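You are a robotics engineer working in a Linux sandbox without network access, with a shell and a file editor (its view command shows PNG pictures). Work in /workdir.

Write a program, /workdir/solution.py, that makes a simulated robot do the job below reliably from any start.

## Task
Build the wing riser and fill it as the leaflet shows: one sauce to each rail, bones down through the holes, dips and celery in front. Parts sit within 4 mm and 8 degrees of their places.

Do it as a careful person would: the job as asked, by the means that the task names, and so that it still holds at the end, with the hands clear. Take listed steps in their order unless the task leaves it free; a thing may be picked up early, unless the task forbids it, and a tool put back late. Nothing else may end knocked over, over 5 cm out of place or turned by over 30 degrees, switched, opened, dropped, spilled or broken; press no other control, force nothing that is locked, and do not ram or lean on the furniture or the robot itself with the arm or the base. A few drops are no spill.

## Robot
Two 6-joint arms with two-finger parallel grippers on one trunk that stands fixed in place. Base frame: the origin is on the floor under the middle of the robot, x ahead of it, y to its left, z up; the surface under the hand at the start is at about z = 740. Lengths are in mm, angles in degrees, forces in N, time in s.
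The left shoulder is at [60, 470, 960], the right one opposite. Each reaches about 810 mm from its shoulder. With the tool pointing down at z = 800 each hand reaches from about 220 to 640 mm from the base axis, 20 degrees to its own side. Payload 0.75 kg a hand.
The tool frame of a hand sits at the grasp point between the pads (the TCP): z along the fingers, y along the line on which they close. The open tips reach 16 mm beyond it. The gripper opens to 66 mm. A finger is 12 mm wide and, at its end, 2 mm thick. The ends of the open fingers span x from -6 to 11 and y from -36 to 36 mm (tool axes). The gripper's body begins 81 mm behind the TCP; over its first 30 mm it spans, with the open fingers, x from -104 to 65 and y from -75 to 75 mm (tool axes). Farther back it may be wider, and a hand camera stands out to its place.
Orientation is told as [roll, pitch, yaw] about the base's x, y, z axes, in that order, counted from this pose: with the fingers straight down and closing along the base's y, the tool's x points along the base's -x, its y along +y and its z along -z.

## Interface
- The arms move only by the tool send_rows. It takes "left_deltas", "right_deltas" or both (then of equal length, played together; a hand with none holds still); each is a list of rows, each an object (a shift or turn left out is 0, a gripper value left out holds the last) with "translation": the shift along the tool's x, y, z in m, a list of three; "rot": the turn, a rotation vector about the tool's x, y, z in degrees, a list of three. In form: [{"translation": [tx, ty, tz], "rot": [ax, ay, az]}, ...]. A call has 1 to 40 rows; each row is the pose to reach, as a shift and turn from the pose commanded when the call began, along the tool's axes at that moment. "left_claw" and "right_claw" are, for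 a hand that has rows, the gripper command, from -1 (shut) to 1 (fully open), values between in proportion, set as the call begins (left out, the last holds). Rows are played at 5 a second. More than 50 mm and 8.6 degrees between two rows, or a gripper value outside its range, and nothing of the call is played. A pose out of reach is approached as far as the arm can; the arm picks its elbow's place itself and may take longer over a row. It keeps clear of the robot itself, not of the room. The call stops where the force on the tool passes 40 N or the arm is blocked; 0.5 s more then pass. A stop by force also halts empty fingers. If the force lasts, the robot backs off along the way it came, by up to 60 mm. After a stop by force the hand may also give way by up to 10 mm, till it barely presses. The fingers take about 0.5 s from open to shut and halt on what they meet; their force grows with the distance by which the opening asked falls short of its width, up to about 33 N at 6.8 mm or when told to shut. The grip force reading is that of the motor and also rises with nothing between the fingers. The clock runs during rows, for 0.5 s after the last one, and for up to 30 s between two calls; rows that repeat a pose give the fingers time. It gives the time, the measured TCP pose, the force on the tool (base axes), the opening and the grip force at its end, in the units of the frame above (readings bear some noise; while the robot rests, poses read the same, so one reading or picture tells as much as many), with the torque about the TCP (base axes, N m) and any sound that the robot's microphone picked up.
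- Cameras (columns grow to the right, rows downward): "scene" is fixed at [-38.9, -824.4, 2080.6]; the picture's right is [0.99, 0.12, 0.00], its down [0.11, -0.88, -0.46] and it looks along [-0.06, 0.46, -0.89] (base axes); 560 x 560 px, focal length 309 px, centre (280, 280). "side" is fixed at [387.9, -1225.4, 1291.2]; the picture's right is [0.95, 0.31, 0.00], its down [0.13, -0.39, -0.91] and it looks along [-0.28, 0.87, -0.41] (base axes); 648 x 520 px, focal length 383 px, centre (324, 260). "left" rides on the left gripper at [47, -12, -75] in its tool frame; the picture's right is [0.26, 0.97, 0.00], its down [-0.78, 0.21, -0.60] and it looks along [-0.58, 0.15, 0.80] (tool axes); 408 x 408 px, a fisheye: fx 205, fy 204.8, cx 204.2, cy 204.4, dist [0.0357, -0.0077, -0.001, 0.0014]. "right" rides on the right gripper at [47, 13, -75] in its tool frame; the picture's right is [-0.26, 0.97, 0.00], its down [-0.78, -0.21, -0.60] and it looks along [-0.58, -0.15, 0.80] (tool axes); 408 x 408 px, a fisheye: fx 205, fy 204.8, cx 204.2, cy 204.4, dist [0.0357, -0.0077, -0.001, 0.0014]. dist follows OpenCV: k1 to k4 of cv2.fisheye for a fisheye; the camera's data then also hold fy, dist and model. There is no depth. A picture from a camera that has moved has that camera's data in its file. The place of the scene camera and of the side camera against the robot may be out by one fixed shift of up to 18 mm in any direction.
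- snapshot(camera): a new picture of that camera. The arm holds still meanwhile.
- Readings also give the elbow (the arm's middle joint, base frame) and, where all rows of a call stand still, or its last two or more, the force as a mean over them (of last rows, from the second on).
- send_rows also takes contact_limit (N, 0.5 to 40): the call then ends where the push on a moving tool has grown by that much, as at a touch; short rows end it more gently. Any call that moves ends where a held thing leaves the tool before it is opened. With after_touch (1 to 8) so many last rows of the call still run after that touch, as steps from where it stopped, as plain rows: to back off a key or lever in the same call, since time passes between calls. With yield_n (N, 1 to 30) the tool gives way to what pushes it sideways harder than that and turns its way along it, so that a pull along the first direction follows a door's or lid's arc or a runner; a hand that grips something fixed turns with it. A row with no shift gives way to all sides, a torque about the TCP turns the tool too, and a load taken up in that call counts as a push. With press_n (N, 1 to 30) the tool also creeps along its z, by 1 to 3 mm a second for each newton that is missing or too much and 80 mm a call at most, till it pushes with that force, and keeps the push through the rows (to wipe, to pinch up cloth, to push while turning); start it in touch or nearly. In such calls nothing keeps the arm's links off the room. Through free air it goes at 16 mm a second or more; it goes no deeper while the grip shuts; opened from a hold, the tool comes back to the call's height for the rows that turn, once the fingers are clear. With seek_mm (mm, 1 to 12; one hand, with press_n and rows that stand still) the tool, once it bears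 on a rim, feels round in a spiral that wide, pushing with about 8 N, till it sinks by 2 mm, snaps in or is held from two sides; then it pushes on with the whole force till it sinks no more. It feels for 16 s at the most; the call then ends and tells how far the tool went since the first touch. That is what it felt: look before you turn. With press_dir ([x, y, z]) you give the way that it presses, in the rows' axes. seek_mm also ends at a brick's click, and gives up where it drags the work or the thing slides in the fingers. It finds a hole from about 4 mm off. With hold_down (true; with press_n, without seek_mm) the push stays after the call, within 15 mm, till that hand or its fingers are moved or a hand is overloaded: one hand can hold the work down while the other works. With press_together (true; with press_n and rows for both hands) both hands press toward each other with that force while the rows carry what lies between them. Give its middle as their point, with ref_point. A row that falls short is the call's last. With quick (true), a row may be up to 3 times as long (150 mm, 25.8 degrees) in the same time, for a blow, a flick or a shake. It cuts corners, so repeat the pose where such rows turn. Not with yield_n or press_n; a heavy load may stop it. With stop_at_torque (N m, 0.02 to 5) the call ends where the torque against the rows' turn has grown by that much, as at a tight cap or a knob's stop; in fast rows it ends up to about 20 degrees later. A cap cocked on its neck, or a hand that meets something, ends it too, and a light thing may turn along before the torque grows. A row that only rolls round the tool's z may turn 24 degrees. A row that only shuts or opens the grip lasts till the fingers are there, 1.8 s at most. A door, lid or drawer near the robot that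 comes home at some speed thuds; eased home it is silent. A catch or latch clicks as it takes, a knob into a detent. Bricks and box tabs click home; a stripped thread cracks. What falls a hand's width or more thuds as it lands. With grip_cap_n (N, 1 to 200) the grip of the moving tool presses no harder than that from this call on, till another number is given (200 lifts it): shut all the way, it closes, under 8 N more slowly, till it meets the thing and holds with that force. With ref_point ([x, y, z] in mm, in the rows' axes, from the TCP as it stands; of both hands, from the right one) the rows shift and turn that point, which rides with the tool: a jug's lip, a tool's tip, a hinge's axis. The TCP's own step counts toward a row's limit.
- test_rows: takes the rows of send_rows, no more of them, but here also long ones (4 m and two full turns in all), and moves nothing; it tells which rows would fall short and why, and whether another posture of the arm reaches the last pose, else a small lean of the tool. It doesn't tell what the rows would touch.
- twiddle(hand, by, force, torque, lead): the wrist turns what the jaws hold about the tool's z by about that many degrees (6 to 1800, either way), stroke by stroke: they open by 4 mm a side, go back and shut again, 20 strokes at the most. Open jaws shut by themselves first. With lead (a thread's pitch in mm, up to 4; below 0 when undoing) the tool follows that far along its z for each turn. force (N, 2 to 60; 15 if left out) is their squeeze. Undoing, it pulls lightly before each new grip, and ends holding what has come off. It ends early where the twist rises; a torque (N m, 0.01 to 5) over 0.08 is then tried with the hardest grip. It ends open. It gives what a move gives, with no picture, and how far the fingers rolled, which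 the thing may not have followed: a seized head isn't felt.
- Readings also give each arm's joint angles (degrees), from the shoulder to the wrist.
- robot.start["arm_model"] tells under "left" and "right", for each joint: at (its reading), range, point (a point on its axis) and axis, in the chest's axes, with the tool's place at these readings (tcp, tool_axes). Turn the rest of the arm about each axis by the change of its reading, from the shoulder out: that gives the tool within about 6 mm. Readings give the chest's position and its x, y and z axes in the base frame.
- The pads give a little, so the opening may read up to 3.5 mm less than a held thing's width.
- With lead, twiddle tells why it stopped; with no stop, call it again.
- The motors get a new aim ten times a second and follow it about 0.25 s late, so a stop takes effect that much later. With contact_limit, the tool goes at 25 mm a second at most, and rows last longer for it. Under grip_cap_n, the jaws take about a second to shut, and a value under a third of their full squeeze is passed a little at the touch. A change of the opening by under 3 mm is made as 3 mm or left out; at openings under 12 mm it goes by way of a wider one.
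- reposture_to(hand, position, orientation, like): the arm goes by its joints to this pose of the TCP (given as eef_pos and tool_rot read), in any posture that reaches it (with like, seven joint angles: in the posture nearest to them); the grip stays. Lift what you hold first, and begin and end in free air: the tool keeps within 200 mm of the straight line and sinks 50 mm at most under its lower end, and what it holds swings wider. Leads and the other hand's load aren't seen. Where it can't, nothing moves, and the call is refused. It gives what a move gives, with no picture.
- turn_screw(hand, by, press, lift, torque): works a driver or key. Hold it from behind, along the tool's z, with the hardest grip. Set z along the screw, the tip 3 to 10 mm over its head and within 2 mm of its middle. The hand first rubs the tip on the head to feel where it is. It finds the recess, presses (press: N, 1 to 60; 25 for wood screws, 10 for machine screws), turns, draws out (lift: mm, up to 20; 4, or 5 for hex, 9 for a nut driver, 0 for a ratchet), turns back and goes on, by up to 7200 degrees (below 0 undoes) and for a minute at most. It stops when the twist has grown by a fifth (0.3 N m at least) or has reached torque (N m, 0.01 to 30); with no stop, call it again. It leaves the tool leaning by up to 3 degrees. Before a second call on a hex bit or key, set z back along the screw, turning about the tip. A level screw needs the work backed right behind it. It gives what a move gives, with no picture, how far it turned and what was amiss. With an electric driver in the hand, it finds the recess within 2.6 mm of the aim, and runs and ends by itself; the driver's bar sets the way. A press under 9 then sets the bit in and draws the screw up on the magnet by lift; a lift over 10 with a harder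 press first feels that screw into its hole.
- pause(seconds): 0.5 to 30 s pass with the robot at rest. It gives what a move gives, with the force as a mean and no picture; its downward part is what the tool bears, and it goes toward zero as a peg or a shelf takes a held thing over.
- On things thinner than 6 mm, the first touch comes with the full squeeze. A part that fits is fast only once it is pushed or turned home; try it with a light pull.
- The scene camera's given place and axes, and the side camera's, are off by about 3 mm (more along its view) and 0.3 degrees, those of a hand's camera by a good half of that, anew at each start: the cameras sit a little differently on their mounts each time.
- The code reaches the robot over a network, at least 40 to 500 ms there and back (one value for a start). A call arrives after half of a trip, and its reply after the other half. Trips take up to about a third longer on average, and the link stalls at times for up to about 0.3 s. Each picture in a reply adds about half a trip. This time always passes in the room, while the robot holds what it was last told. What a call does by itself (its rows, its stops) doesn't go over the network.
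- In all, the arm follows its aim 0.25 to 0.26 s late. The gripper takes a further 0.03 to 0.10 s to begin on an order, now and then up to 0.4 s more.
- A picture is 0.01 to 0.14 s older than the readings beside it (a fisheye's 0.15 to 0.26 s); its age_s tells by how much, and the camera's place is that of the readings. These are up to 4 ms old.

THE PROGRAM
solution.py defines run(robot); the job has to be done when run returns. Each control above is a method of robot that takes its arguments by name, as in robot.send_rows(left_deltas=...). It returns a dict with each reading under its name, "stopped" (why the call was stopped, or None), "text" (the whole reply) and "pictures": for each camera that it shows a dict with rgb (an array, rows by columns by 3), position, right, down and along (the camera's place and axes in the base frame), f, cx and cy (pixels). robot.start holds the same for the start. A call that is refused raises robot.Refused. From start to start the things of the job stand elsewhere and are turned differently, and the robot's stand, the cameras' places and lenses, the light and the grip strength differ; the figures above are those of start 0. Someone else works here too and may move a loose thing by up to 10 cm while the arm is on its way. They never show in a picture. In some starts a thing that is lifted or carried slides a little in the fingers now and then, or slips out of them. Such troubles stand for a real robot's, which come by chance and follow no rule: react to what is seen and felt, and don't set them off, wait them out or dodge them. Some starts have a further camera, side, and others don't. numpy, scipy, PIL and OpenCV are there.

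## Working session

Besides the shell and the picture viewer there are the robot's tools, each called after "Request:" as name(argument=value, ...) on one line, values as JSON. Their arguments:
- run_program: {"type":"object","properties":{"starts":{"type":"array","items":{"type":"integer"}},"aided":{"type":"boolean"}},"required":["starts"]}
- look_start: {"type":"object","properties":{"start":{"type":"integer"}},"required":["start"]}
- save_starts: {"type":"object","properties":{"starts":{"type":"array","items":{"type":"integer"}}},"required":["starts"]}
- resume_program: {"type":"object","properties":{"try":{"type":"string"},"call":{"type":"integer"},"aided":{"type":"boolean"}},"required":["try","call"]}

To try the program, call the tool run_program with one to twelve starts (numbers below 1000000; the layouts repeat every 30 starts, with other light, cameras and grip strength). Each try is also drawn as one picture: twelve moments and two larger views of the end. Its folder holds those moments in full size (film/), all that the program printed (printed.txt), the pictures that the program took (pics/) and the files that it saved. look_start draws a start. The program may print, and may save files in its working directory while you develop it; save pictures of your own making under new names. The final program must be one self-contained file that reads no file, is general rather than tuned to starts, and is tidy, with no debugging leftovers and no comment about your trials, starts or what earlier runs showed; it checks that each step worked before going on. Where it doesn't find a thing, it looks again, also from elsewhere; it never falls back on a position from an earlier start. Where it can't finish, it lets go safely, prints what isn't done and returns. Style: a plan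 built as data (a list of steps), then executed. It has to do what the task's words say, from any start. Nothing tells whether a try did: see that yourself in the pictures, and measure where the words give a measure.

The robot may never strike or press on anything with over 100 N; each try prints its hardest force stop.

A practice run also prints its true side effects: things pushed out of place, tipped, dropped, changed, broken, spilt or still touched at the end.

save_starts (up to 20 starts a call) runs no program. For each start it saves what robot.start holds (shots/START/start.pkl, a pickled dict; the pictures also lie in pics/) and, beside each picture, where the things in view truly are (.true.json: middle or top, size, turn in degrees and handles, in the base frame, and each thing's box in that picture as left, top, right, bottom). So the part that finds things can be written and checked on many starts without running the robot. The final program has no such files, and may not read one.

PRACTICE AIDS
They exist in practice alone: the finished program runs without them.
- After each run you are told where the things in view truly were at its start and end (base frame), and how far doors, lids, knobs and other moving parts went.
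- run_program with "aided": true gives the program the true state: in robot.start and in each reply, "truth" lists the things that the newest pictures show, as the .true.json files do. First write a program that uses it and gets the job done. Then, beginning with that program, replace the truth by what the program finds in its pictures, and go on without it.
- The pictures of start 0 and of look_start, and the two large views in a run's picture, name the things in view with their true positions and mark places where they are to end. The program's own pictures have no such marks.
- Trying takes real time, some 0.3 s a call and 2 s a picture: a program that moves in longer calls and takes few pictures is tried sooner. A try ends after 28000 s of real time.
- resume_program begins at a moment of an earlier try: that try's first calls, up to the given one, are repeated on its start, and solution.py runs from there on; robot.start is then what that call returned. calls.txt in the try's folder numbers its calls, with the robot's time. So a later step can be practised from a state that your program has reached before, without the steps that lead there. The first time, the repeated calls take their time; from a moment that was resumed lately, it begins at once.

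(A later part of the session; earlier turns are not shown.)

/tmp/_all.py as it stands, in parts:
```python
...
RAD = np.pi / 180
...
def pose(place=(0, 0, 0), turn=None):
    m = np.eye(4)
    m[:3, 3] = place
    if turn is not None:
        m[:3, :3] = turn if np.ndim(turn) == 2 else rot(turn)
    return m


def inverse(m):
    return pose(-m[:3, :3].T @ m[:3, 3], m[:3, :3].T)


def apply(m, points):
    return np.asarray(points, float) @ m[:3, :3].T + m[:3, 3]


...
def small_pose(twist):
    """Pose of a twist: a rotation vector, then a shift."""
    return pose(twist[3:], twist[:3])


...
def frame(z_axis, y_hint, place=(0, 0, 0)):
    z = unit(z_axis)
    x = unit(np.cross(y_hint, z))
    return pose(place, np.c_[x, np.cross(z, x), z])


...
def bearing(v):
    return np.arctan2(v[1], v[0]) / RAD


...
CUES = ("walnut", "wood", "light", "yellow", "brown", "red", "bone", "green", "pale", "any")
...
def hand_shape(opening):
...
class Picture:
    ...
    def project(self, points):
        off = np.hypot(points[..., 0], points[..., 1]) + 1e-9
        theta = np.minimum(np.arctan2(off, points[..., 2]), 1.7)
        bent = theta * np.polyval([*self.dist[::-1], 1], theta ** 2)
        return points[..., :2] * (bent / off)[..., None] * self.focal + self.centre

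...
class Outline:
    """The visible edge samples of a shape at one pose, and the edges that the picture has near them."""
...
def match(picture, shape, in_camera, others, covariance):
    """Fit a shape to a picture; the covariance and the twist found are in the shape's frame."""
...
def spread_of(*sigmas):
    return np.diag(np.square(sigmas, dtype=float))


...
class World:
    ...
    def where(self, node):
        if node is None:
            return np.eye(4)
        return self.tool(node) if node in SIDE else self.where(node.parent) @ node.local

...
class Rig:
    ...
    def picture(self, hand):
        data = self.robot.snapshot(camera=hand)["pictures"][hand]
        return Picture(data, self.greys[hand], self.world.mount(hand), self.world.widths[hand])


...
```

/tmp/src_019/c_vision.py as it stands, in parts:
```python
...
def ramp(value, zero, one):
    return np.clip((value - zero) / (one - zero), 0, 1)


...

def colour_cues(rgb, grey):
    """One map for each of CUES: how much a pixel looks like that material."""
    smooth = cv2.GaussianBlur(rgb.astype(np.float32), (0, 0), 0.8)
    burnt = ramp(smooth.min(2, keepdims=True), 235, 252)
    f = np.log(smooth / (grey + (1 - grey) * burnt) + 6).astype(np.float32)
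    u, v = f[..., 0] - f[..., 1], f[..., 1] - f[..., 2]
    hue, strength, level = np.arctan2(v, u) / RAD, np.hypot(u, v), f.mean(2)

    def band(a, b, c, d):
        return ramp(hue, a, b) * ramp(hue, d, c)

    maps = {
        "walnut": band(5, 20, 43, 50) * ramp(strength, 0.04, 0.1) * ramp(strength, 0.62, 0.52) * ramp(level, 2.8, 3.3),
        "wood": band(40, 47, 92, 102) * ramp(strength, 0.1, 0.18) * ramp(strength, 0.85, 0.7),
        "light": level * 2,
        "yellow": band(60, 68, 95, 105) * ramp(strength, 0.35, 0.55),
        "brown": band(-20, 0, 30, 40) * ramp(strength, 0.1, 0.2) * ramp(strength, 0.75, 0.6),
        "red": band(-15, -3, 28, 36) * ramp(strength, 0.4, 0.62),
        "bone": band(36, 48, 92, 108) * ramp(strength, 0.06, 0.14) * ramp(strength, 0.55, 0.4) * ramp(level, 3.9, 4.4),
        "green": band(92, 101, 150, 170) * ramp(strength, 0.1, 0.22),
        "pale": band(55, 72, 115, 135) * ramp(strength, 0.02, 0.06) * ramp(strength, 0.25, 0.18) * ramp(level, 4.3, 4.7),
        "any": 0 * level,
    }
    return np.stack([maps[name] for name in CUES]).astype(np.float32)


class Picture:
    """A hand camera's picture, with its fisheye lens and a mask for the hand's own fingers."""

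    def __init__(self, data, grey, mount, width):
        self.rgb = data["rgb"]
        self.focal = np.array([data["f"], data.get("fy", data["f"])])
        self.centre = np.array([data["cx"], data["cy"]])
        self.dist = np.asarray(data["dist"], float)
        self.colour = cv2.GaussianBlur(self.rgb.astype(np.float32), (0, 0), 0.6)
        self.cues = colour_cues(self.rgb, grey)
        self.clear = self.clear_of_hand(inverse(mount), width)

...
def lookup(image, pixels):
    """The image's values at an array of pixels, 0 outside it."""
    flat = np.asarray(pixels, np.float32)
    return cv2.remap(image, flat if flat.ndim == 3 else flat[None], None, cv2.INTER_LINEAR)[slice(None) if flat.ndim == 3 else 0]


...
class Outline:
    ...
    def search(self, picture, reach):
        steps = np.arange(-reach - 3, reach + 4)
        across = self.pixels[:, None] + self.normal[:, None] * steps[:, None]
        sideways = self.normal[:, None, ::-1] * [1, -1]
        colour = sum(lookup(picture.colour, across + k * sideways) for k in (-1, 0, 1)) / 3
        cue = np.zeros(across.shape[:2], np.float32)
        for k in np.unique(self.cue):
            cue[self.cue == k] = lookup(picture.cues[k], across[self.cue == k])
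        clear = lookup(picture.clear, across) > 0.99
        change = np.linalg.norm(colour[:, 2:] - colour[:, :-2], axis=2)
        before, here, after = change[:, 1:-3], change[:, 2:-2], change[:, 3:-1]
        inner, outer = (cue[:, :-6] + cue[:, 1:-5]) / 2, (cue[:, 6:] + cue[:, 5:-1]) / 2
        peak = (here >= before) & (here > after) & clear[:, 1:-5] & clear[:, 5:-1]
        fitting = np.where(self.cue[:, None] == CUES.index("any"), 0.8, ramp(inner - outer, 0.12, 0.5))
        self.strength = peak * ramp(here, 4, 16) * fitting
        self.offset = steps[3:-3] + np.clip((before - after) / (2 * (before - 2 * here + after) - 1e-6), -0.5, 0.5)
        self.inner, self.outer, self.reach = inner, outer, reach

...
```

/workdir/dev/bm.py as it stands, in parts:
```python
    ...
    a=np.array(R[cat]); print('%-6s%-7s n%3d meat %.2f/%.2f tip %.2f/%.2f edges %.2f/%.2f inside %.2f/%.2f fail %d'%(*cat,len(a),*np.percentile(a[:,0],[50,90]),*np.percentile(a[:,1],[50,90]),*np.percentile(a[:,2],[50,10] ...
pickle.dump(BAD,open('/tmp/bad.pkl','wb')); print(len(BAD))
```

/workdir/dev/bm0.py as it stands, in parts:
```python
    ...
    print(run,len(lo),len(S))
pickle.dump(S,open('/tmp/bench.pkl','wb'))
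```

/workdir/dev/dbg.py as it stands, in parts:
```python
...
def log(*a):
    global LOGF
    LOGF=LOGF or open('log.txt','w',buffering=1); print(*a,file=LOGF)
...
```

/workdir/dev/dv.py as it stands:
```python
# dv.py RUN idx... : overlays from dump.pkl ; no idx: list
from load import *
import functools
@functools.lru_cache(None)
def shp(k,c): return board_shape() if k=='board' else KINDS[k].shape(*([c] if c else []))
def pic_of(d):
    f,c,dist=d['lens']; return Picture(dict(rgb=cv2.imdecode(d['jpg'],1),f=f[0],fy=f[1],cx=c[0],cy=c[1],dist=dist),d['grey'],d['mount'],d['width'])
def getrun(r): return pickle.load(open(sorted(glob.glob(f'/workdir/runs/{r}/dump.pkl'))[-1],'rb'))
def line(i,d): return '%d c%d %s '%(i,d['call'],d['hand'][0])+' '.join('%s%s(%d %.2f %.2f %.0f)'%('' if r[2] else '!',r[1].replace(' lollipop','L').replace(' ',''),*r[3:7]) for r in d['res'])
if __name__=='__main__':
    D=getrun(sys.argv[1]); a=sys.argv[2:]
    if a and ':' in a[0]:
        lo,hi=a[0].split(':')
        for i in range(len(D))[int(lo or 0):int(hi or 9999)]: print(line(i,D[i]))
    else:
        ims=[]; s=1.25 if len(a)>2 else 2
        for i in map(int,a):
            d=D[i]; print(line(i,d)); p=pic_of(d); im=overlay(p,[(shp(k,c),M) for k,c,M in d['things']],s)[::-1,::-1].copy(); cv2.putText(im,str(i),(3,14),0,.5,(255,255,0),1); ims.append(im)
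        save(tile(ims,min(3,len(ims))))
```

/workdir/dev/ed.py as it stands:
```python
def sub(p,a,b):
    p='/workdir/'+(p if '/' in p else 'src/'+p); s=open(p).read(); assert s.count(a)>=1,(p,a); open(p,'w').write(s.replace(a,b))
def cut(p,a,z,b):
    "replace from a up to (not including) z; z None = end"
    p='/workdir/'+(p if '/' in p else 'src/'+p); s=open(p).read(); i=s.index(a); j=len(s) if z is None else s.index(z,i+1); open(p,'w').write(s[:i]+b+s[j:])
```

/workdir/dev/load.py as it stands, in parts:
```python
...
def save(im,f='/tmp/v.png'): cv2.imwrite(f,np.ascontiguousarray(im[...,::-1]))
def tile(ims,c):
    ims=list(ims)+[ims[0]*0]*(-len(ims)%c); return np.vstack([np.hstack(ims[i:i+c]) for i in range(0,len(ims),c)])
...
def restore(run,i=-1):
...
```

```bash
cd /workdir/dev; python3 - <<'E'
from ed import *
cut('c_vision.py','def colour_cues','class Picture','''def colour_cues(rgb, grey):
    """For each of CUES a map of how surely a pixel is that material, and one of whether it may be, in shade or glare."""
    smooth = cv2.GaussianBlur(rgb.astype(np.float32), (0, 0), 0.8)
    burnt = ramp(smooth.min(2, keepdims=True), 235, 252)
    f = np.log(smooth / (grey + (1 - grey) * burnt) + 6).astype(np.float32)
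    u, v = f[..., 0] - f[..., 1], f[..., 1] - f[..., 2]
    hue, strength, level = np.arctan2(v, u) / RAD, np.hypot(u, v), f.mean(2)

    def band(value, a, b, c, d):
        return ramp(value, a, b) * ramp(value, d, c)

    sure = {
        "walnut": band(hue, 5, 20, 43, 50) * band(strength, 0.04, 0.1, 0.52, 0.62) * ramp(level, 2.8, 3.3),
        "wood": band(hue, 40, 47, 92, 102) * band(strength, 0.1, 0.18, 0.7, 0.85),
        "light": level * 2,
        "yellow": band(hue, 60, 68, 95, 105) * ramp(strength, 0.35, 0.55),
        "brown": band(hue, -20, 0, 30, 40) * band(strength, 0.1, 0.2, 0.6, 0.75),
        "red": band(hue, -15, -3, 28, 36) * ramp(strength, 0.4, 0.62),
        "bone": band(hue, 36, 48, 92, 108) * band(strength, 0.06, 0.14, 0.4, 0.55) * ramp(level, 3.9, 4.4),
        "green": band(hue, 92, 101, 150, 170) * ramp(strength, 0.1, 0.22),
        "pale": band(hue, 55, 72, 115, 135) * band(strength, 0.02, 0.06, 0.18, 0.25) * ramp(level, 4.3, 4.7),
    }
    possible = {
        "yellow": band(hue, 48, 58, 100, 112) * ramp(strength, 0.12, 0.28),
        "brown": np.maximum(band(hue, -35, -15, 42, 54) * band(strength, 0.03, 0.09, 0.7, 0.85), ramp(level, 4.1, 3.7)),
        "red": band(hue, -20, -8, 32, 42) * ramp(strength, 0.22, 0.4),
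        "bone": band(hue, 28, 40, 100, 115) * band(strength, 0.03, 0.09, 0.64, 0.78),
        "green": band(hue, 78, 90, 155, 175) * ramp(strength, 0.06, 0.15),
    }
    return [np.stack([maps.get(name, 0 * level) for name in CUES]).astype(np.float32) for maps in (sure, possible)]


''')
sub('c_vision.py','self.cues = colour_cues(self.rgb, grey)','self.cues, self.hints = colour_cues(self.rgb, grey)')
cut('c_vision.py','        cue = np.zeros(across.shape[:2], np.float32)','        self.offset =','''        cues = np.zeros((2, *across.shape[:2]), np.float32)
        for k in np.unique(self.cue):
            cues[:, self.cue == k] = [lookup(maps[k], across[self.cue == k]) for maps in (picture.cues, picture.hints)]
        clear = lookup(picture.clear, across) > 0.99
        change = np.linalg.norm(colour[:, 2:] - colour[:, :-2], axis=2)
        before, here, after = change[:, 1:-3], change[:, 2:-2], change[:, 3:-1]
        inner, outer = (cues[..., :-6] + cues[..., 1:-5]) / 2, (cues[..., 6:] + cues[..., 5:-1]) / 2
        peak = (here >= before) & (here > after) & clear[:, 1:-5] & clear[:, 5:-1]
        fitting = np.maximum(ramp(inner - outer, 0.12, 0.5).max(0), 0.7 * inner[1] * ramp(here, 6, 26))
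        self.strength = peak * ramp(here, 4, 16) * np.where(self.cue[:, None] == CUES.index("any"), 0.8, fitting)
''')
sub('c_vision.py','self.inner, self.outer, self.reach = inner, outer, reach','self.inner, self.outer, self.reach = inner.max(0), outer.max(0), reach')
E
python3 bm.py
```

```text
held  brown   n  4 meat 0.38/0.95 tip 0.62/1.15 edges 0.92/0.80 inside 0.94/0.82 fail 0
held  yellow  n 47 meat 0.28/1.23 tip 0.99/3.31 edges 0.96/0.88 inside 0.96/0.90 fail 1
lying brown   n 29 meat 0.30/0.95 tip 0.24/3.07 edges 0.90/0.84 inside 0.96/0.92 fail 0
lying red     n 11 meat 0.30/0.77 tip 0.62/1.00 edges 0.94/0.87 inside 1.00/0.99 fail 0
lying yellow  n 11 meat 0.08/0.15 tip 0.48/1.27 edges 0.94/0.89 inside 1.00/1.00 fail 0
up    brown   n  9 meat 0.15/0.28 tip 1.34/4.71 edges 0.98/0.95 inside 0.96/0.92 fail 0
up    yellow  n 84 meat 0.37/2.61 tip 3.07/8.01 edges 0.97/0.54 inside 0.98/0.63 fail 6
63
```

```bash
cd /workdir/dev; cat > bmv.py <<'E'
from dv import *
S=pickle.load(open('/tmp/bench.pkl','rb')); BAD=pickle.load(open('/tmp/bad.pkl','rb')); rng=np.random.default_rng(1); sig=np.array([3,3,.1,2,2,2.]); ims=[]
B_=[b for b in BAD if b[2][0] in sys.argv[1:]]
for n,j,cat,sc,e in B_[::max(1,len(B_)//18)][:18]:
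    d=S[n]; p=pic_of(d); B=[(shp(k,c),M) for k,c,M in d['things']]+[(hand_shape(round(d['other'][0])),d['other'][1])]; M=B[j][1]
    m=apply(M,B[j][0].middle); F=frame(m,-inverse(d['camera'])[:3,2]+1e-3); mm=52; size=200; u,v=np.meshgrid(*[np.linspace(-mm,mm,size)]*2)
    im=cv2.remap(p.rgb,p.project(m+u[...,None]*F[:3,0]+v[...,None]*F[:3,1]).astype(np.float32),None,cv2.INTER_CUBIC)
    for col in ((255,0,0),(0,255,0),(0,100,255)):
        M1=M@small_pose(rng.standard_normal(6)*sig*.8); r=match(p,B[j][0],M1,B[:j]+B[j+1:],spread_of(*sig))
        if r.twist is None: continue
        M2=M1@small_pose(r.twist); o=Outline(p,B[j][0],M2,B[:j]+B[j+1:],np.eye(6)*.01)
        if o.count<6: continue
        q=apply(inverse(F)@M2,B[j][0].points[o.index]); q=q[:,:2]/q[:,2:]*np.linalg.norm(m)
        for a in (q+mm)/(2*mm)*(size-1): cv2.circle(im,tuple(np.round(a*16).astype(int).tolist()),8,col,-1,cv2.LINE_AA,4)
    cv2.putText(im,'%d %.1f %.1f e%.1f'%(n,*sc,e[0]),(2,12),0,.4,(255,0,255)); ims.append(im)
save(tile(ims,6))
E
python3 bmv.py held up
```

```text
(no output)
```

View /tmp/v.png

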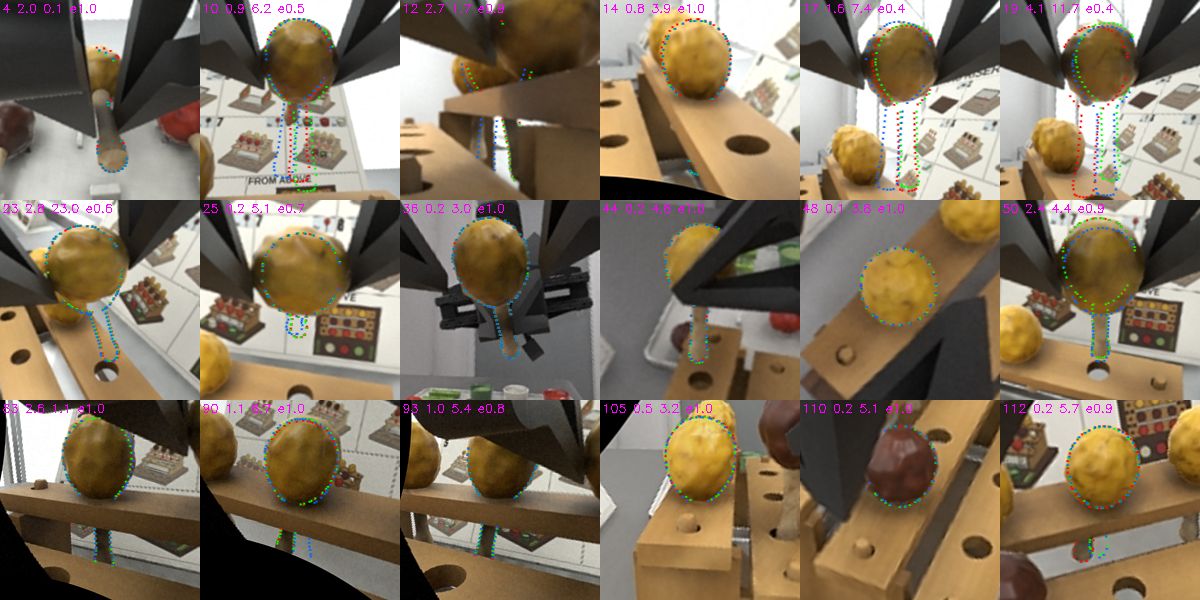

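```bash
cd /workdir/dev; python3 - <<'E'
from lay import *
for s in range(30):
    T=json.load(open(f'/workdir/shots/{s}/pics/000_scene.true.json'))['things']
    g=lambda n:sorted([t for t in T if n in t['name']],key=lambda t:t['centre'][0])
    p=g('pan')[0]; F=inverse(pose(p['centre'],Z*(p['yaw']+90)))
    L=g('lolli'); c=np.mean([t['centre'] for t in L],0); G=inverse(pose(c,Z*(np.mean([t['yaw'] for t in L])+90)))
    l=apply(G,[t['centre'] for t in L])
    print(s,p['centre'][:2],p['yaw'],[apply(F,t['centre'])[:2].round().tolist() for t in g('rail')+g('side')],'|',len(L),c[:2].round(),np.mean([t['yaw'] for t in L]).round(),np.abs(l[:,:2]).max(0).round(),'| b',g('board')[0]['centre'][:2])
E
python3 top.py 019_start30 2>&1 | tail -3; cat top.py
```

```text
0 [415.0, 268.0] -90.0 [[105.0, 47.0], [161.0, 47.0], [217.0, 47.0], [4.0, 159.0], [4.0, 115.0]] | 9 [ 501. -248.] -92.0 [100.  61.] | b [499.0, 7.0]
1 [419.0, 222.0] -90.0 [[106.0, 46.0], [162.0, 46.0], [218.0, 45.0], [5.0, 115.0], [6.0, 159.0]] | 9 [ 508. -312.] -95.0 [100.  60.] | b [508.0, -35.0]
2 [415.0, 318.0] -90.0 [[105.0, 47.0], [161.0, 47.0], [217.0, 47.0], [4.0, 159.0], [4.0, 115.0]] | 9 [ 496. -206.] -92.0 [100.  61.] | b [502.0, 53.0]
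3 [415.0, 268.0] -90.0 [[105.0, 47.0], [161.0, 47.0], [217.0, 47.0], [4.0, 159.0], [4.0, 115.0]] | 9 [ 504. -251.] -91.0 [101.  60.] | b [516.0, -4.0]
4 [415.0, 268.0] -90.0 [[105.0, 47.0], [161.0, 47.0], [217.0, 47.0], [4.0, 159.0], [4.0, 115.0]] | 9 [ 506. -249.] -90.0 [101.  61.] | b [502.0, 3.0]
5 [415.0, 268.0] -90.0 [[105.0, 47.0], [161.0, 47.0], [217.0, 47.0], [4.0, 159.0], [4.0, 115.0]] | 9 [ 501. -262.] -85.0 [101.  61.] | b [512.0, 10.0]
6 [415.0, 268.0] -90.0 [[105.0, 47.0], [161.0, 47.0], [217.0, 47.0], [4.0, 159.0], [4.0, 115.0]] | 9 [ 494. -265.] -92.0 [101.  61.] | b [486.0, 22.0]
7 [411.0, 277.0] -93.0 [[105.0, 48.0], [161.0, 47.0], [217.0, 47.0], [4.0, 115.0], [4.0, 159.0]] | 9 [ 497. -240.] -88.0 [100.  61.] | b [512.0, 10.0]
8 [415.0, 268.0] -90.0 [[105.0, 47.0], [161.0, 47.0], [217.0, 47.0], [4.0, 159.0], [4.0, 115.0]] | 9 [ 510. -243.] -91.0 [100.  60.] | b [503.0, 13.0]
9 [421.0, 271.0] -90.0 [[105.0, 46.0], [161.0, 46.0], [217.0, 45.0], [5.0, 159.0], [5.0, 115.0]] | 9 [ 507. -255.] -88.0 [101.  61.] | b [484.0, 15.0]
10 [415.0, 268.0] -90.0 [[105.0, 47.0], [161.0, 47.0], [217.0, 47.0], [4.0, 159.0], [4.0, 115.0]] | 9 [ 492. -238.] -90.0 [101.  61.] | b [512.0, 10.0]
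11 [365.0, 368.0] -90.0 [[105.0, 47.0], [161.0, 47.0], [217.0, 47.0], [4.0, 159.0], [4.0, 115.0]] | 9 [ 455. -158.] -89.0 [100.  61.] | b [448.0, 109.0]
12 [465.0, 328.0] -93.0 [[105.0, 47.0], [161.0, 47.0], [217.0, 47.0], [4.0, 114.0], [4.0, 158.0]] | 9 [ 545. -217.] -89.0 [101.  60.] | b [558.0, 57.0]
13 [465.0, 268.0] -90.0 [[105.0, 47.0], [161.0, 47.0], [217.0, 47.0], [4.0, 159.0], [4.0, 115.0]] | 9 [ 540. -275.] -88.0 [100.  61.] | b [518.0, -22.0]
14 [405.0, 222.0] -91.0 [[105.0, 47.0], [161.0, 48.0], [217.0, 48.0], [3.0, 159.0], [4.0, 115.0]] | 9 [ 514. -319.] -92.0 [101.  60.] | b [470.0, -48.0]
15 [472.0, 367.0] -89.0 [[106.0, 46.0], [161.0, 46.0], [217.0, 45.0], [5.0, 159.0], [5.0, 115.0]] | 9 [ 557. -141.] -89.0 [100.  60.] | b [522.0, 117.0]
16 [468.0, 370.0] -91.0 [[105.0, 47.0], [161.0, 47.0], [217.0, 48.0], [4.0, 115.0], [4.0, 159.0]] | 9 [ 550. -149.] -94.0 [100.  60.] | b [532.0, 116.0]
17 [465.0, 318.0] -90.0 [[105.0, 47.0], [161.0, 47.0], [217.0, 47.0], [4.0, 159.0], [4.0, 115.0]] | 9 [ 541. -195.] -90.0 [101.  61.] | b [554.0, 56.0]
18 [415.0, 218.0] -90.0 [[105.0, 47.0], [161.0, 47.0], [217.0, 47.0], [4.0, 159.0], [4.0, 115.0]] | 9 [ 500. -304.] -88.0 [101.  61.] | b [493.0, -43.0]
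19 [415.0, 318.0] -90.0 [[105.0, 47.0], [161.0, 47.0], [217.0, 47.0], [4.0, 159.0], [4.0, 115.0]] | 9 [ 493. -205.] -90.0 [100.  60.] | b [473.0, 47.0]
20 [415.0, 268.0] -90.0 [[105.0, 47.0], [161.0, 47.0], [217.0, 47.0], [4.0, 159.0], [4.0, 115.0]] | 9 [ 497. -283.] -89.0 [100.  60.] | b [492.0, -11.0]
21 [365.0, 318.0] -90.0 [[105.0, 47.0], [161.0, 47.0], [217.0, 47.0], [4.0, 159.0], [4.0, 115.0]] | 9 [ 460. -198.] -87.0 [100.  61.] | b [452.0, 59.0]
22 [415.0, 218.0] -90.0 [[105.0, 47.0], [161.0, 47.0], [217.0, 47.0], [4.0, 159.0], [4.0, 115.0]] | 9 [ 508. -305.] -90.0 [100.  60.] | b [506.0, -52.0]
23 [415.0, 218.0] -90.0 [[105.0, 47.0], [161.0, 47.0], [217.0, 47.0], [4.0, 159.0], [4.0, 115.0]] | 9 [ 497. -304.] -84.0 [100.  61.] | b [512.0, -40.0]
24 [415.0, 268.0] -90.0 [[105.0, 47.0], [161.0, 47.0], [217.0, 47.0], [4.0, 159.0], [4.0, 115.0]] | 9 [ 513. -256.] -92.0 [100.  60.] | b [493.0, 5.0]
25 [465.0, 318.0] -90.0 [[105.0, 47.0], [161.0, 47.0], [217.0, 47.0], [4.0, 159.0], [4.0, 115.0]] | 9 [ 556. -225.] -87.0 [101.  60.] | b [509.0, 31.0]
26 [410.0, 369.0] -90.0 [[105.0, 47.0], [161.0, 47.0], [217.0, 47.0], [4.0, 159.0], [4.0, 115.0]] | 9 [ 503. -174.] -94.0 [101.  61.] | b [504.0, 103.0]
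27 [415.0, 268.0] -90.0 [[105.0, 47.0], [161.0, 47.0], [217.0, 47.0], [4.0, 159.0], [4.0, 115.0]] | 9 [ 511. -261.] -91.0 [100.  61.] | b [502.0, 6.0]
28 [415.0, 268.0] -90.0 [[105.0, 47.0], [161.0, 47.0], [217.0, 47.0], [4.0, 159.0], [4.0, 115.0]] | 9 [ 511. -277.] -90.0 [101.  60.] | b [515.0, 0.0]
29 [465.0, 318.0] -90.0 [[105.0, 47.0], [161.0, 47.0], [217.0, 47.0], [4.0, 159.0], [4.0, 115.0]] | 9 [ 548. -208.] -88.0 [100.  61.] | b [547.0, 54.0]
    ims=list(ims)+[ims[0]*0]*(-len(ims)%c); return np.vstack([np.hstack(ims[i:i+c]) for i in range(0,len(ims),c)])
                   ~~~^^^
IndexError: list index out of range
# top.py RUN z idx:cx:cy ... rectified top views, 1 px = 0.6 mm, grid 20 mm
from dv import *
D=getrun(sys.argv[1]); ims=[]
for a in sys.argv[2:]:
    i,cx,cy,z=map(float,a.split(':')); d=D[int(i)]; p=pic_of(d); l=np.arange(-190,190,.5)
    g=np.dstack([cx-l[:,None]+0*l,cy-l+0*l[:,None],np.full((len(l),)*2,z)])
    im=lookup(p.rgb,p.project(apply(inverse(d['camera']),g))).copy(); im=(255*(im/255.)**.7).astype(np.uint8)
    for k in range(-180,181,20):
        u=int((k+190)*2); cv2.putText(im,'%d'%(cx-k),(0,u+4),0,.35,(0,255,255),1); cv2.putText(im,'%d'%(cy-k),(u-12,10),0,.33,(0,255,255),1)
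        for m in range(-180,181,20): cv2.circle(im,(u,int((m+190)*2)),1,(255,0,255),-1)
    ims.append(im); print(d['camera'][:3,3])
save(tile(ims,2))
```

```bash
cd /workdir/dev; python3 - <<'E'
from dv import *
D=getrun('019_start30'); job=restore('019_start30',0); W=job.world
ims=[]
for kind,idx,(cx,cy) in (('rail',range(8,13),(-70,0)),('lollipop',range(13,18),(-20,-50))):
    P=np.array([W.where(t) for t in W.things if t.kind==kind]); c=np.median(P[:,:3,3],0); ax=P[:,:3,0 if kind=='rail' else 2]; yaw=np.median([bearing(a*np.sign(a[0])) for a in ax]); F=pose([*c[:2],0],Z*yaw); print(kind,c,yaw)
    l=np.arange(-190,190,.6); g=np.dstack([cx-l[:,None]+0*l,cy-l+0*l[:,None],np.full((len(l),)*2,751.)]); acc=[]
    for i in idx:
        d=D[i]; p=pic_of(d); px=p.project(apply(inverse(d['camera'])@F,g)); im=lookup(p.rgb,px).astype(float); im[lookup(p.clear,px)<1]=np.nan; acc.append(im)
    im=np.nan_to_num(np.nanmedian(acc,0)); im=(255*(im/255.)**(.6 if kind=='rail' else 1.6)).astype(np.uint8)
    for k in range(-180,181,20):
        u=int((k+190)/.6); cv2.putText(im,'%d'%(cx-k),(0,u+4),0,.35,(0,255,255),1); cv2.putText(im,'%d'%(cy-k),(u-12,10),0,.3,(0,255,255),1)
        for m in range(-180,181,20): cv2.circle(im,(u,int((m+190)/.6)),1,(255,0,255),-1)
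    ims.append(im)
save(np.hstack(ims))
E
```

```text
rail [580.63 311.97 752.14] -0.4796251245270761
lollipop [ 525.06 -250.57  761.37] -2.771906909325668<stdin>:9: RuntimeWarning: All-NaN slice encountered
```

View /tmp/v.png

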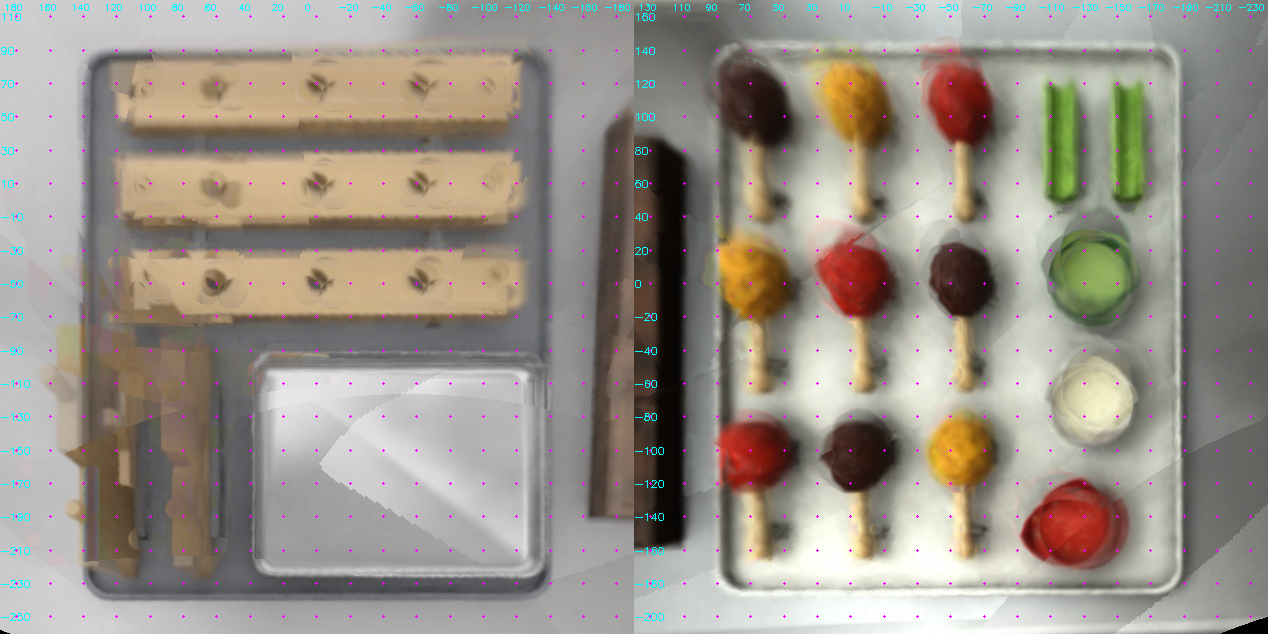

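```bash
cd /workdir/dev; sed -n '/STEP 5 rail/,$p' ../runs/019_start42/log.txt | cut -c1-200 | head -24; sed -n '1,3p' ../runs/019_start42/calls.txt | cut -c1-250; python3 - <<'E'
from dv import *
D=getrun('019_start42')
for i,d in enumerate(D):
    if 100<i<125: print(line(i,d)[:150],'w',d['width'])
E
```

```text
1 0.8 s reposture_to
2 1.6 s reposture_to
3 1.8 s test_rows
101 c259 r board(188 0.69 0.67 1) side(17 1.00 1.00 1) !side(8 1.00 0.97 2) rail(173 0.90 1.00 0) pan(62 0.60 1.00 2) !rail(0 0.00 0.00 0) !rail(0 0.0 w 25.2
102 c261 l  w 35.4
103 c262 r board(189 0.70 0.70 0) side(16 0.94 1.00 1) !side(7 0.71 0.96 0) rail(168 0.92 1.00 0) pan(64 0.59 1.00 4) !rail(0 0.00 0.00 0) !rail(0 0.0 w 25.2
104 c265 l board(238 0.73 0.82 0) side(32 0.94 1.00 2) side(20 0.90 0.99 8) rail(205 0.96 1.00 2) pan(66 1.00 1.00 1) rail(19 0.95 1.00 1) !rail(0 0.0 w 46.4
105 c266 r board(94 0.68 0.97 1) side(15 0.87 1.00 0) side(15 0.60 0.79 0) rail(118 0.98 1.00 5) pan(43 0.98 1.00 1) !yellowL(0 0.00 0.00 0) w 25.2
106 c272 l rail(86 0.95 1.00 1) rail(193 0.98 1.00 2) board(15 0.93 0.97 0) !side(0 0.00 0.00 0) !rail(0 0.00 0.00 0) !pan(0 0.00 0.00 0) w 53.4
107 c274 l rail(63 0.97 1.00 0) rail(163 0.96 1.00 2) !board(0 0.00 0.00 0) !side(0 0.00 0.00 0) !pan(0 0.00 0.00 0) w 53.4
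108 c276 l rail(60 1.00 1.00 0) !rail(118 0.93 1.00 65) !side(0 0.00 0.00 0) !pan(0 0.00 0.00 0) w 53.4
109 c286 l !pan(0 0.00 0.00 0) !rail(0 0.00 0.00 0) board(45 0.69 0.97 0) side(21 0.90 1.00 1) rail(158 0.71 1.00 1) rail(169 0.66 1.00 40) w 53.1
110 c289 l rail(143 0.71 1.00 0) rail(157 0.69 1.00 23) w 53.1
111 c292 l !pan(0 0.00 0.00 0) rail(13 0.77 1.00 1) board(82 0.68 0.99 1) rail(88 0.61 1.00 3) rail(134 0.69 1.00 20) side(18 0.89 1.00 2) w 53.1
112 c295 l !pan(0 0.00 0.00 0) !board(86 0.53 0.83 0) rail(12 0.92 1.00 1) rail(125 0.66 1.00 5) rail(160 0.69 1.00 24) side(46 0.98 1.00 1) w 53.1
113 c301 l rail(64 0.97 1.00 1) rail(172 0.98 1.00 26) board(13 0.85 0.92 1) !side(0 0.00 0.00 0) !rail(0 0.00 0.00 0) !pan(0 0.00 0.00 0) w 53.1
114 c303 l rail(56 0.98 1.00 0) rail(156 0.99 1.00 18) !board(0 0.00 0.00 0) !side(0 0.00 0.00 0) !pan(0 0.00 0.00 0) w 53.1
115 c306 l rail(59 0.98 1.00 1) rail(119 0.95 1.00 21) !side(0 0.00 0.00 0) !pan(0 0.00 0.00 0) w 53.1
116 c316 l !pan(0 0.00 0.00 0) !rail(0 0.00 0.00 0) side(21 0.86 1.00 0) board(42 0.64 0.96 1) rail(156 0.68 1.00 1) rail(174 0.75 1.00 16) w 53.1
117 c319 l rail(135 0.68 1.00 0) rail(153 0.69 1.00 11) w 53.1
118 c322 l !pan(0 0.00 0.00 0) board(82 0.66 1.00 0) rail(12 0.92 1.00 0) rail(86 0.71 1.00 1) rail(127 0.69 1.00 6) side(15 0.87 1.00 1) w 53.1
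119 c325 l !pan(0 0.00 0.00 0) !board(88 0.50 0.83 1) !rail(9 0.89 1.00 1) rail(122 0.65 1.00 0) rail(157 0.66 1.00 7) side(45 0.91 1.00 2) w 53.1
120 c331 l rail(77 0.97 1.00 0) rail(182 0.99 1.00 30) board(15 0.87 0.97 0) !side(0 0.00 0.00 0) !rail(0 0.00 0.00 0) !pan(0 0.00 0.00 0) w 53.1
121 c333 l rail(67 0.91 0.99 2) rail(160 0.97 1.00 24) !board(0 0.00 0.00 0) !side(0 0.00 0.00 0) !pan(0 0.00 0.00 0) w 53.1
122 c335 l rail(58 0.97 0.99 1) rail(108 0.96 1.00 12) !side(0 0.00 0.00 0) !pan(0 0.00 0.00 0) w 53.1
123 c344 l !pan(0 0.00 0.00 0) !rail(0 0.00 0.00 0) side(22 0.91 1.00 0) board(42 0.64 0.97 0) rail(149 0.69 1.00 1) rail(178 0.73 1.00 38) w 53.1
124 c347 l rail(140 0.68 1.00 0) rail(151 0.70 1.00 22) w 53.1
```

```bash
cd /workdir/dev; grep -n "STEP 4" -A14 ../runs/019_start42/log.txt | cut -c1-200 | head -30; sed -n '274,282p' ../runs/019_start42/calls.txt | cut -c1-250; python3 - <<'E'
from dv import *
D=getrun('019_start42'); ims=[]
for i in (107,108,115):
    im=cv2.imdecode(D[i]['jpg'],1)[::-1,::-1][140:340,90:330]; ims.append(cv2.resize(im,None,fx=1.75,fy=1.75,interpolation=cv2.INTER_CUBIC))
save(tile(ims,3))
E
```

```text
48:#9 c268 p106 t316 cpu39 STEP 4 rail None
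49-  c268 p106 t316 pick l cost 1.9 lean 30 at [  2.  -29.   20.4]
50-  #10 c281 p109 t332 TROUBLE the rail is not where it was
51-  c295 p113 t344 searched, missing []
52:#11 c297 p113 t347 cpu42 STEP 4 rail None
53-  c297 p113 t347 pick l cost 1.9 lean 30 at [  2.  -29.   20.4]
54-  #12 c311 p116 t362 TROUBLE the rail is not where it was
55-  c325 p120 t374 searched, missing []
56:#13 c327 p120 t377 cpu44 STEP 4 rail None
57-  c327 p120 t377 pick l cost 1.9 lean 30 at [  2.  -29.   20.4]
58-  #14 c339 p123 t389 TROUBLE the rail is not where it was
59-  c353 p127 t401 searched, missing []
60:#15 c355 p127 t404 cpu45 STEP 4 rail None
61-  c355 p127 t404 pick l cost 1.9 lean 30 at [  2.  -29.   20.4]
62-  TEXT 370 send_rows left hand out of reach, approached as far as the arm can: row 1 (row 1: the arm can't take that pose from this posture; short by 0.0 mm and 4.0 degrees)
63-  #16 c371 p130 t420 TROUBLE the left arm was stopped: it fell short
64:#17 c373 p130 t423 cpu46 STEP 4 rail None
65-  c373 p130 t423 pick l cost 1.9 lean 30 at [  2.  -29.   20.4]
66-  #18 c377 p131 t426 TROUBLE the rail is not where it was
67-  c391 p135 t438 searched, missing []
68:#19 c393 p135 t442 cpu49 STEP 4 rail None
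69-  c393 p135 t442 pick l cost 1.8 lean 30 at [  2.  -29.   20.4]
70-  TEXT 408 send_rows left hand out of reach, approached as far as the arm can: row 1 (row 1: the arm can't take that pose from this posture; short by 0.0 mm and 4.0 degrees)
71-  #20 c409 p138 t458 TROUBLE the left arm was stopped: it fell short
72:#21 c411 p138 t461 cpu49 STEP 4 rail None
73-  c411 p138 t461 pick l cost 1.8 lean 30 at [  2.  -29.   20.4]
274 324.4 s snapshot
275 325.9 s send_rows
276 326.0 s snapshot
277 327.3 s send_rows
278 328.5 s send_rows
279 329.4 s send_rows
280 330.6 s send_rows
281 332.2 s send_rows
282 332.3 s test_rows
```

View /tmp/v.png

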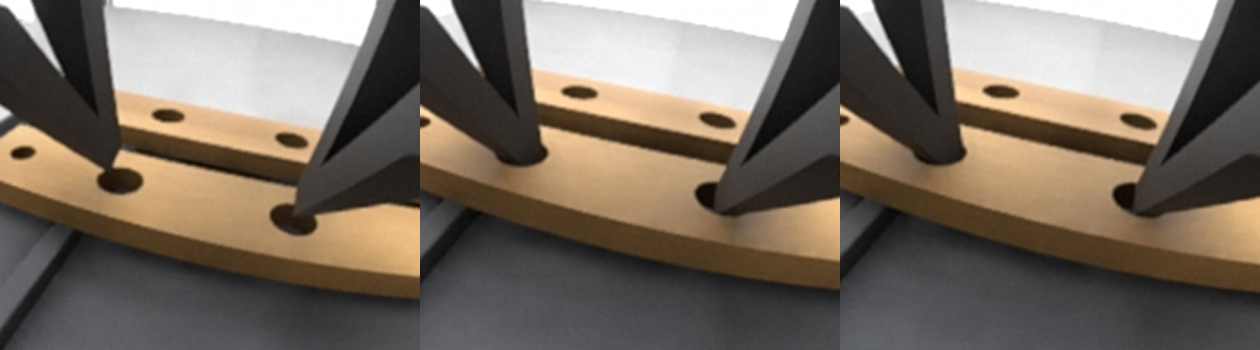

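```bash
cd /workdir/dev; sed -n '360,372p' ../runs/019_start42/calls.txt | cut -c1-250; python3 - <<'E'
from dv import *
S=pickle.load(open('/workdir/runs/019_start42/states.pkl','rb'))
for i in (16,20): print(S[i]['joints']['left'],S[i]['command']['left'],S[i]['errors']['left'][:10],S[i]['bias']['left'])
D=getrun('019_start42')
for i in range(127,131): print(i,D[i]['call'],D[i]['joints']['left'])
st=pickle.load(open('/workdir/shots/0/start.pkl','rb')); print([(j['at'],j['range']) for j in st['arm_model']['left']['joints']] if 'joints' in st['arm_model']['left'] else st['arm_model']['left'])
E
```

```text
360 409.4 s send_rows
361 409.5 s snapshot
362 410.6 s send_rows
363 412.0 s send_rows
364 412.0 s snapshot
365 413.1 s send_rows
366 414.1 s send_rows
367 415.1 s send_rows
368 416.5 s send_rows
369 417.4 s send_rows
370 419.3 s send_rows
371 420.1 s reposture_to
372 421.2 s send_rows
[  9.08  41.14  89.41 -12.31  17.4   17.65] [  9.09  40.06  88.81 -12.51  17.3   18.12] [-1.31 -0.41  0.21  1.89  1.51 -2.01  0.1  -0.16  0.03 -0.25] [[ 0.03 -0.09  0.08 -0.17 -0.04 -0.28]
 [ 0.12 -0.72 -0.21 -0.13 -0.34  0.09]]
[ 6.41 42.4  86.64 -1.81 18.86  1.21] [ 6.43 41.2  86.19 -1.95 18.59  1.24] [-1.32 -0.42  0.22  1.88  1.52 -1.99  0.12 -0.17  0.04 -0.21] [[-0.01 -0.01  0.02 -0.05 -0.21  0.08]
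 [ 0.04 -0.7  -0.47 -0.05 -0.29  0.19]]
127 359 [  9.57  33.27  96.52 -11.59  19.39  16.91]
128 361 [  9.53  38.23  92.72 -10.84  18.12  16.16]
129 364 [  9.37  41.17  89.32 -11.36  17.8   16.65]
130 377 [  9.34  34.35  96.09 -11.33  19.73  16.68]
{'at': [50.55, 9.65, 0.0, 76.41, 0.01, 95.23, 50.28], 'range': [[-175.0, 175.0], [-104.0, 70.0], [0.0, 0.0], [2.0, 178.0], [-175.0, 175.0], [-105.0, 126.0], [-175.0, 175.0]], 'point': [[60.0, 470.0, -48.0], [60.0, 470.0, 0.0], [60.0, 470.0, 0.0], [129.3, 385.8, 285.8], [256.0, 231.7, 299.5], [319.4, 154.7, 306.4], [317.9, 156.5, 201.6]], 'axis': [[0.0, 0.0, -1.0], [0.7722, 0.6354, 0.0], [0.0, 0.0, 0.0], [0.7722, 0.6354, 0.0], [-0.6339, 0.7704, -0.0686], [0.7722, 0.6354, -0.0001], [0.0144, -0.0174, 0.9997]], 'slides': [False, False, False, False, False, False, False], 'tcp': [316.6, 158.2, 106.7], 'tool_axes': [[-0.9999, 0.0038, 0.0137], [0.0041, 0.9998, 0.0173], [-0.0136, 0.0173, -0.9998]]}
```

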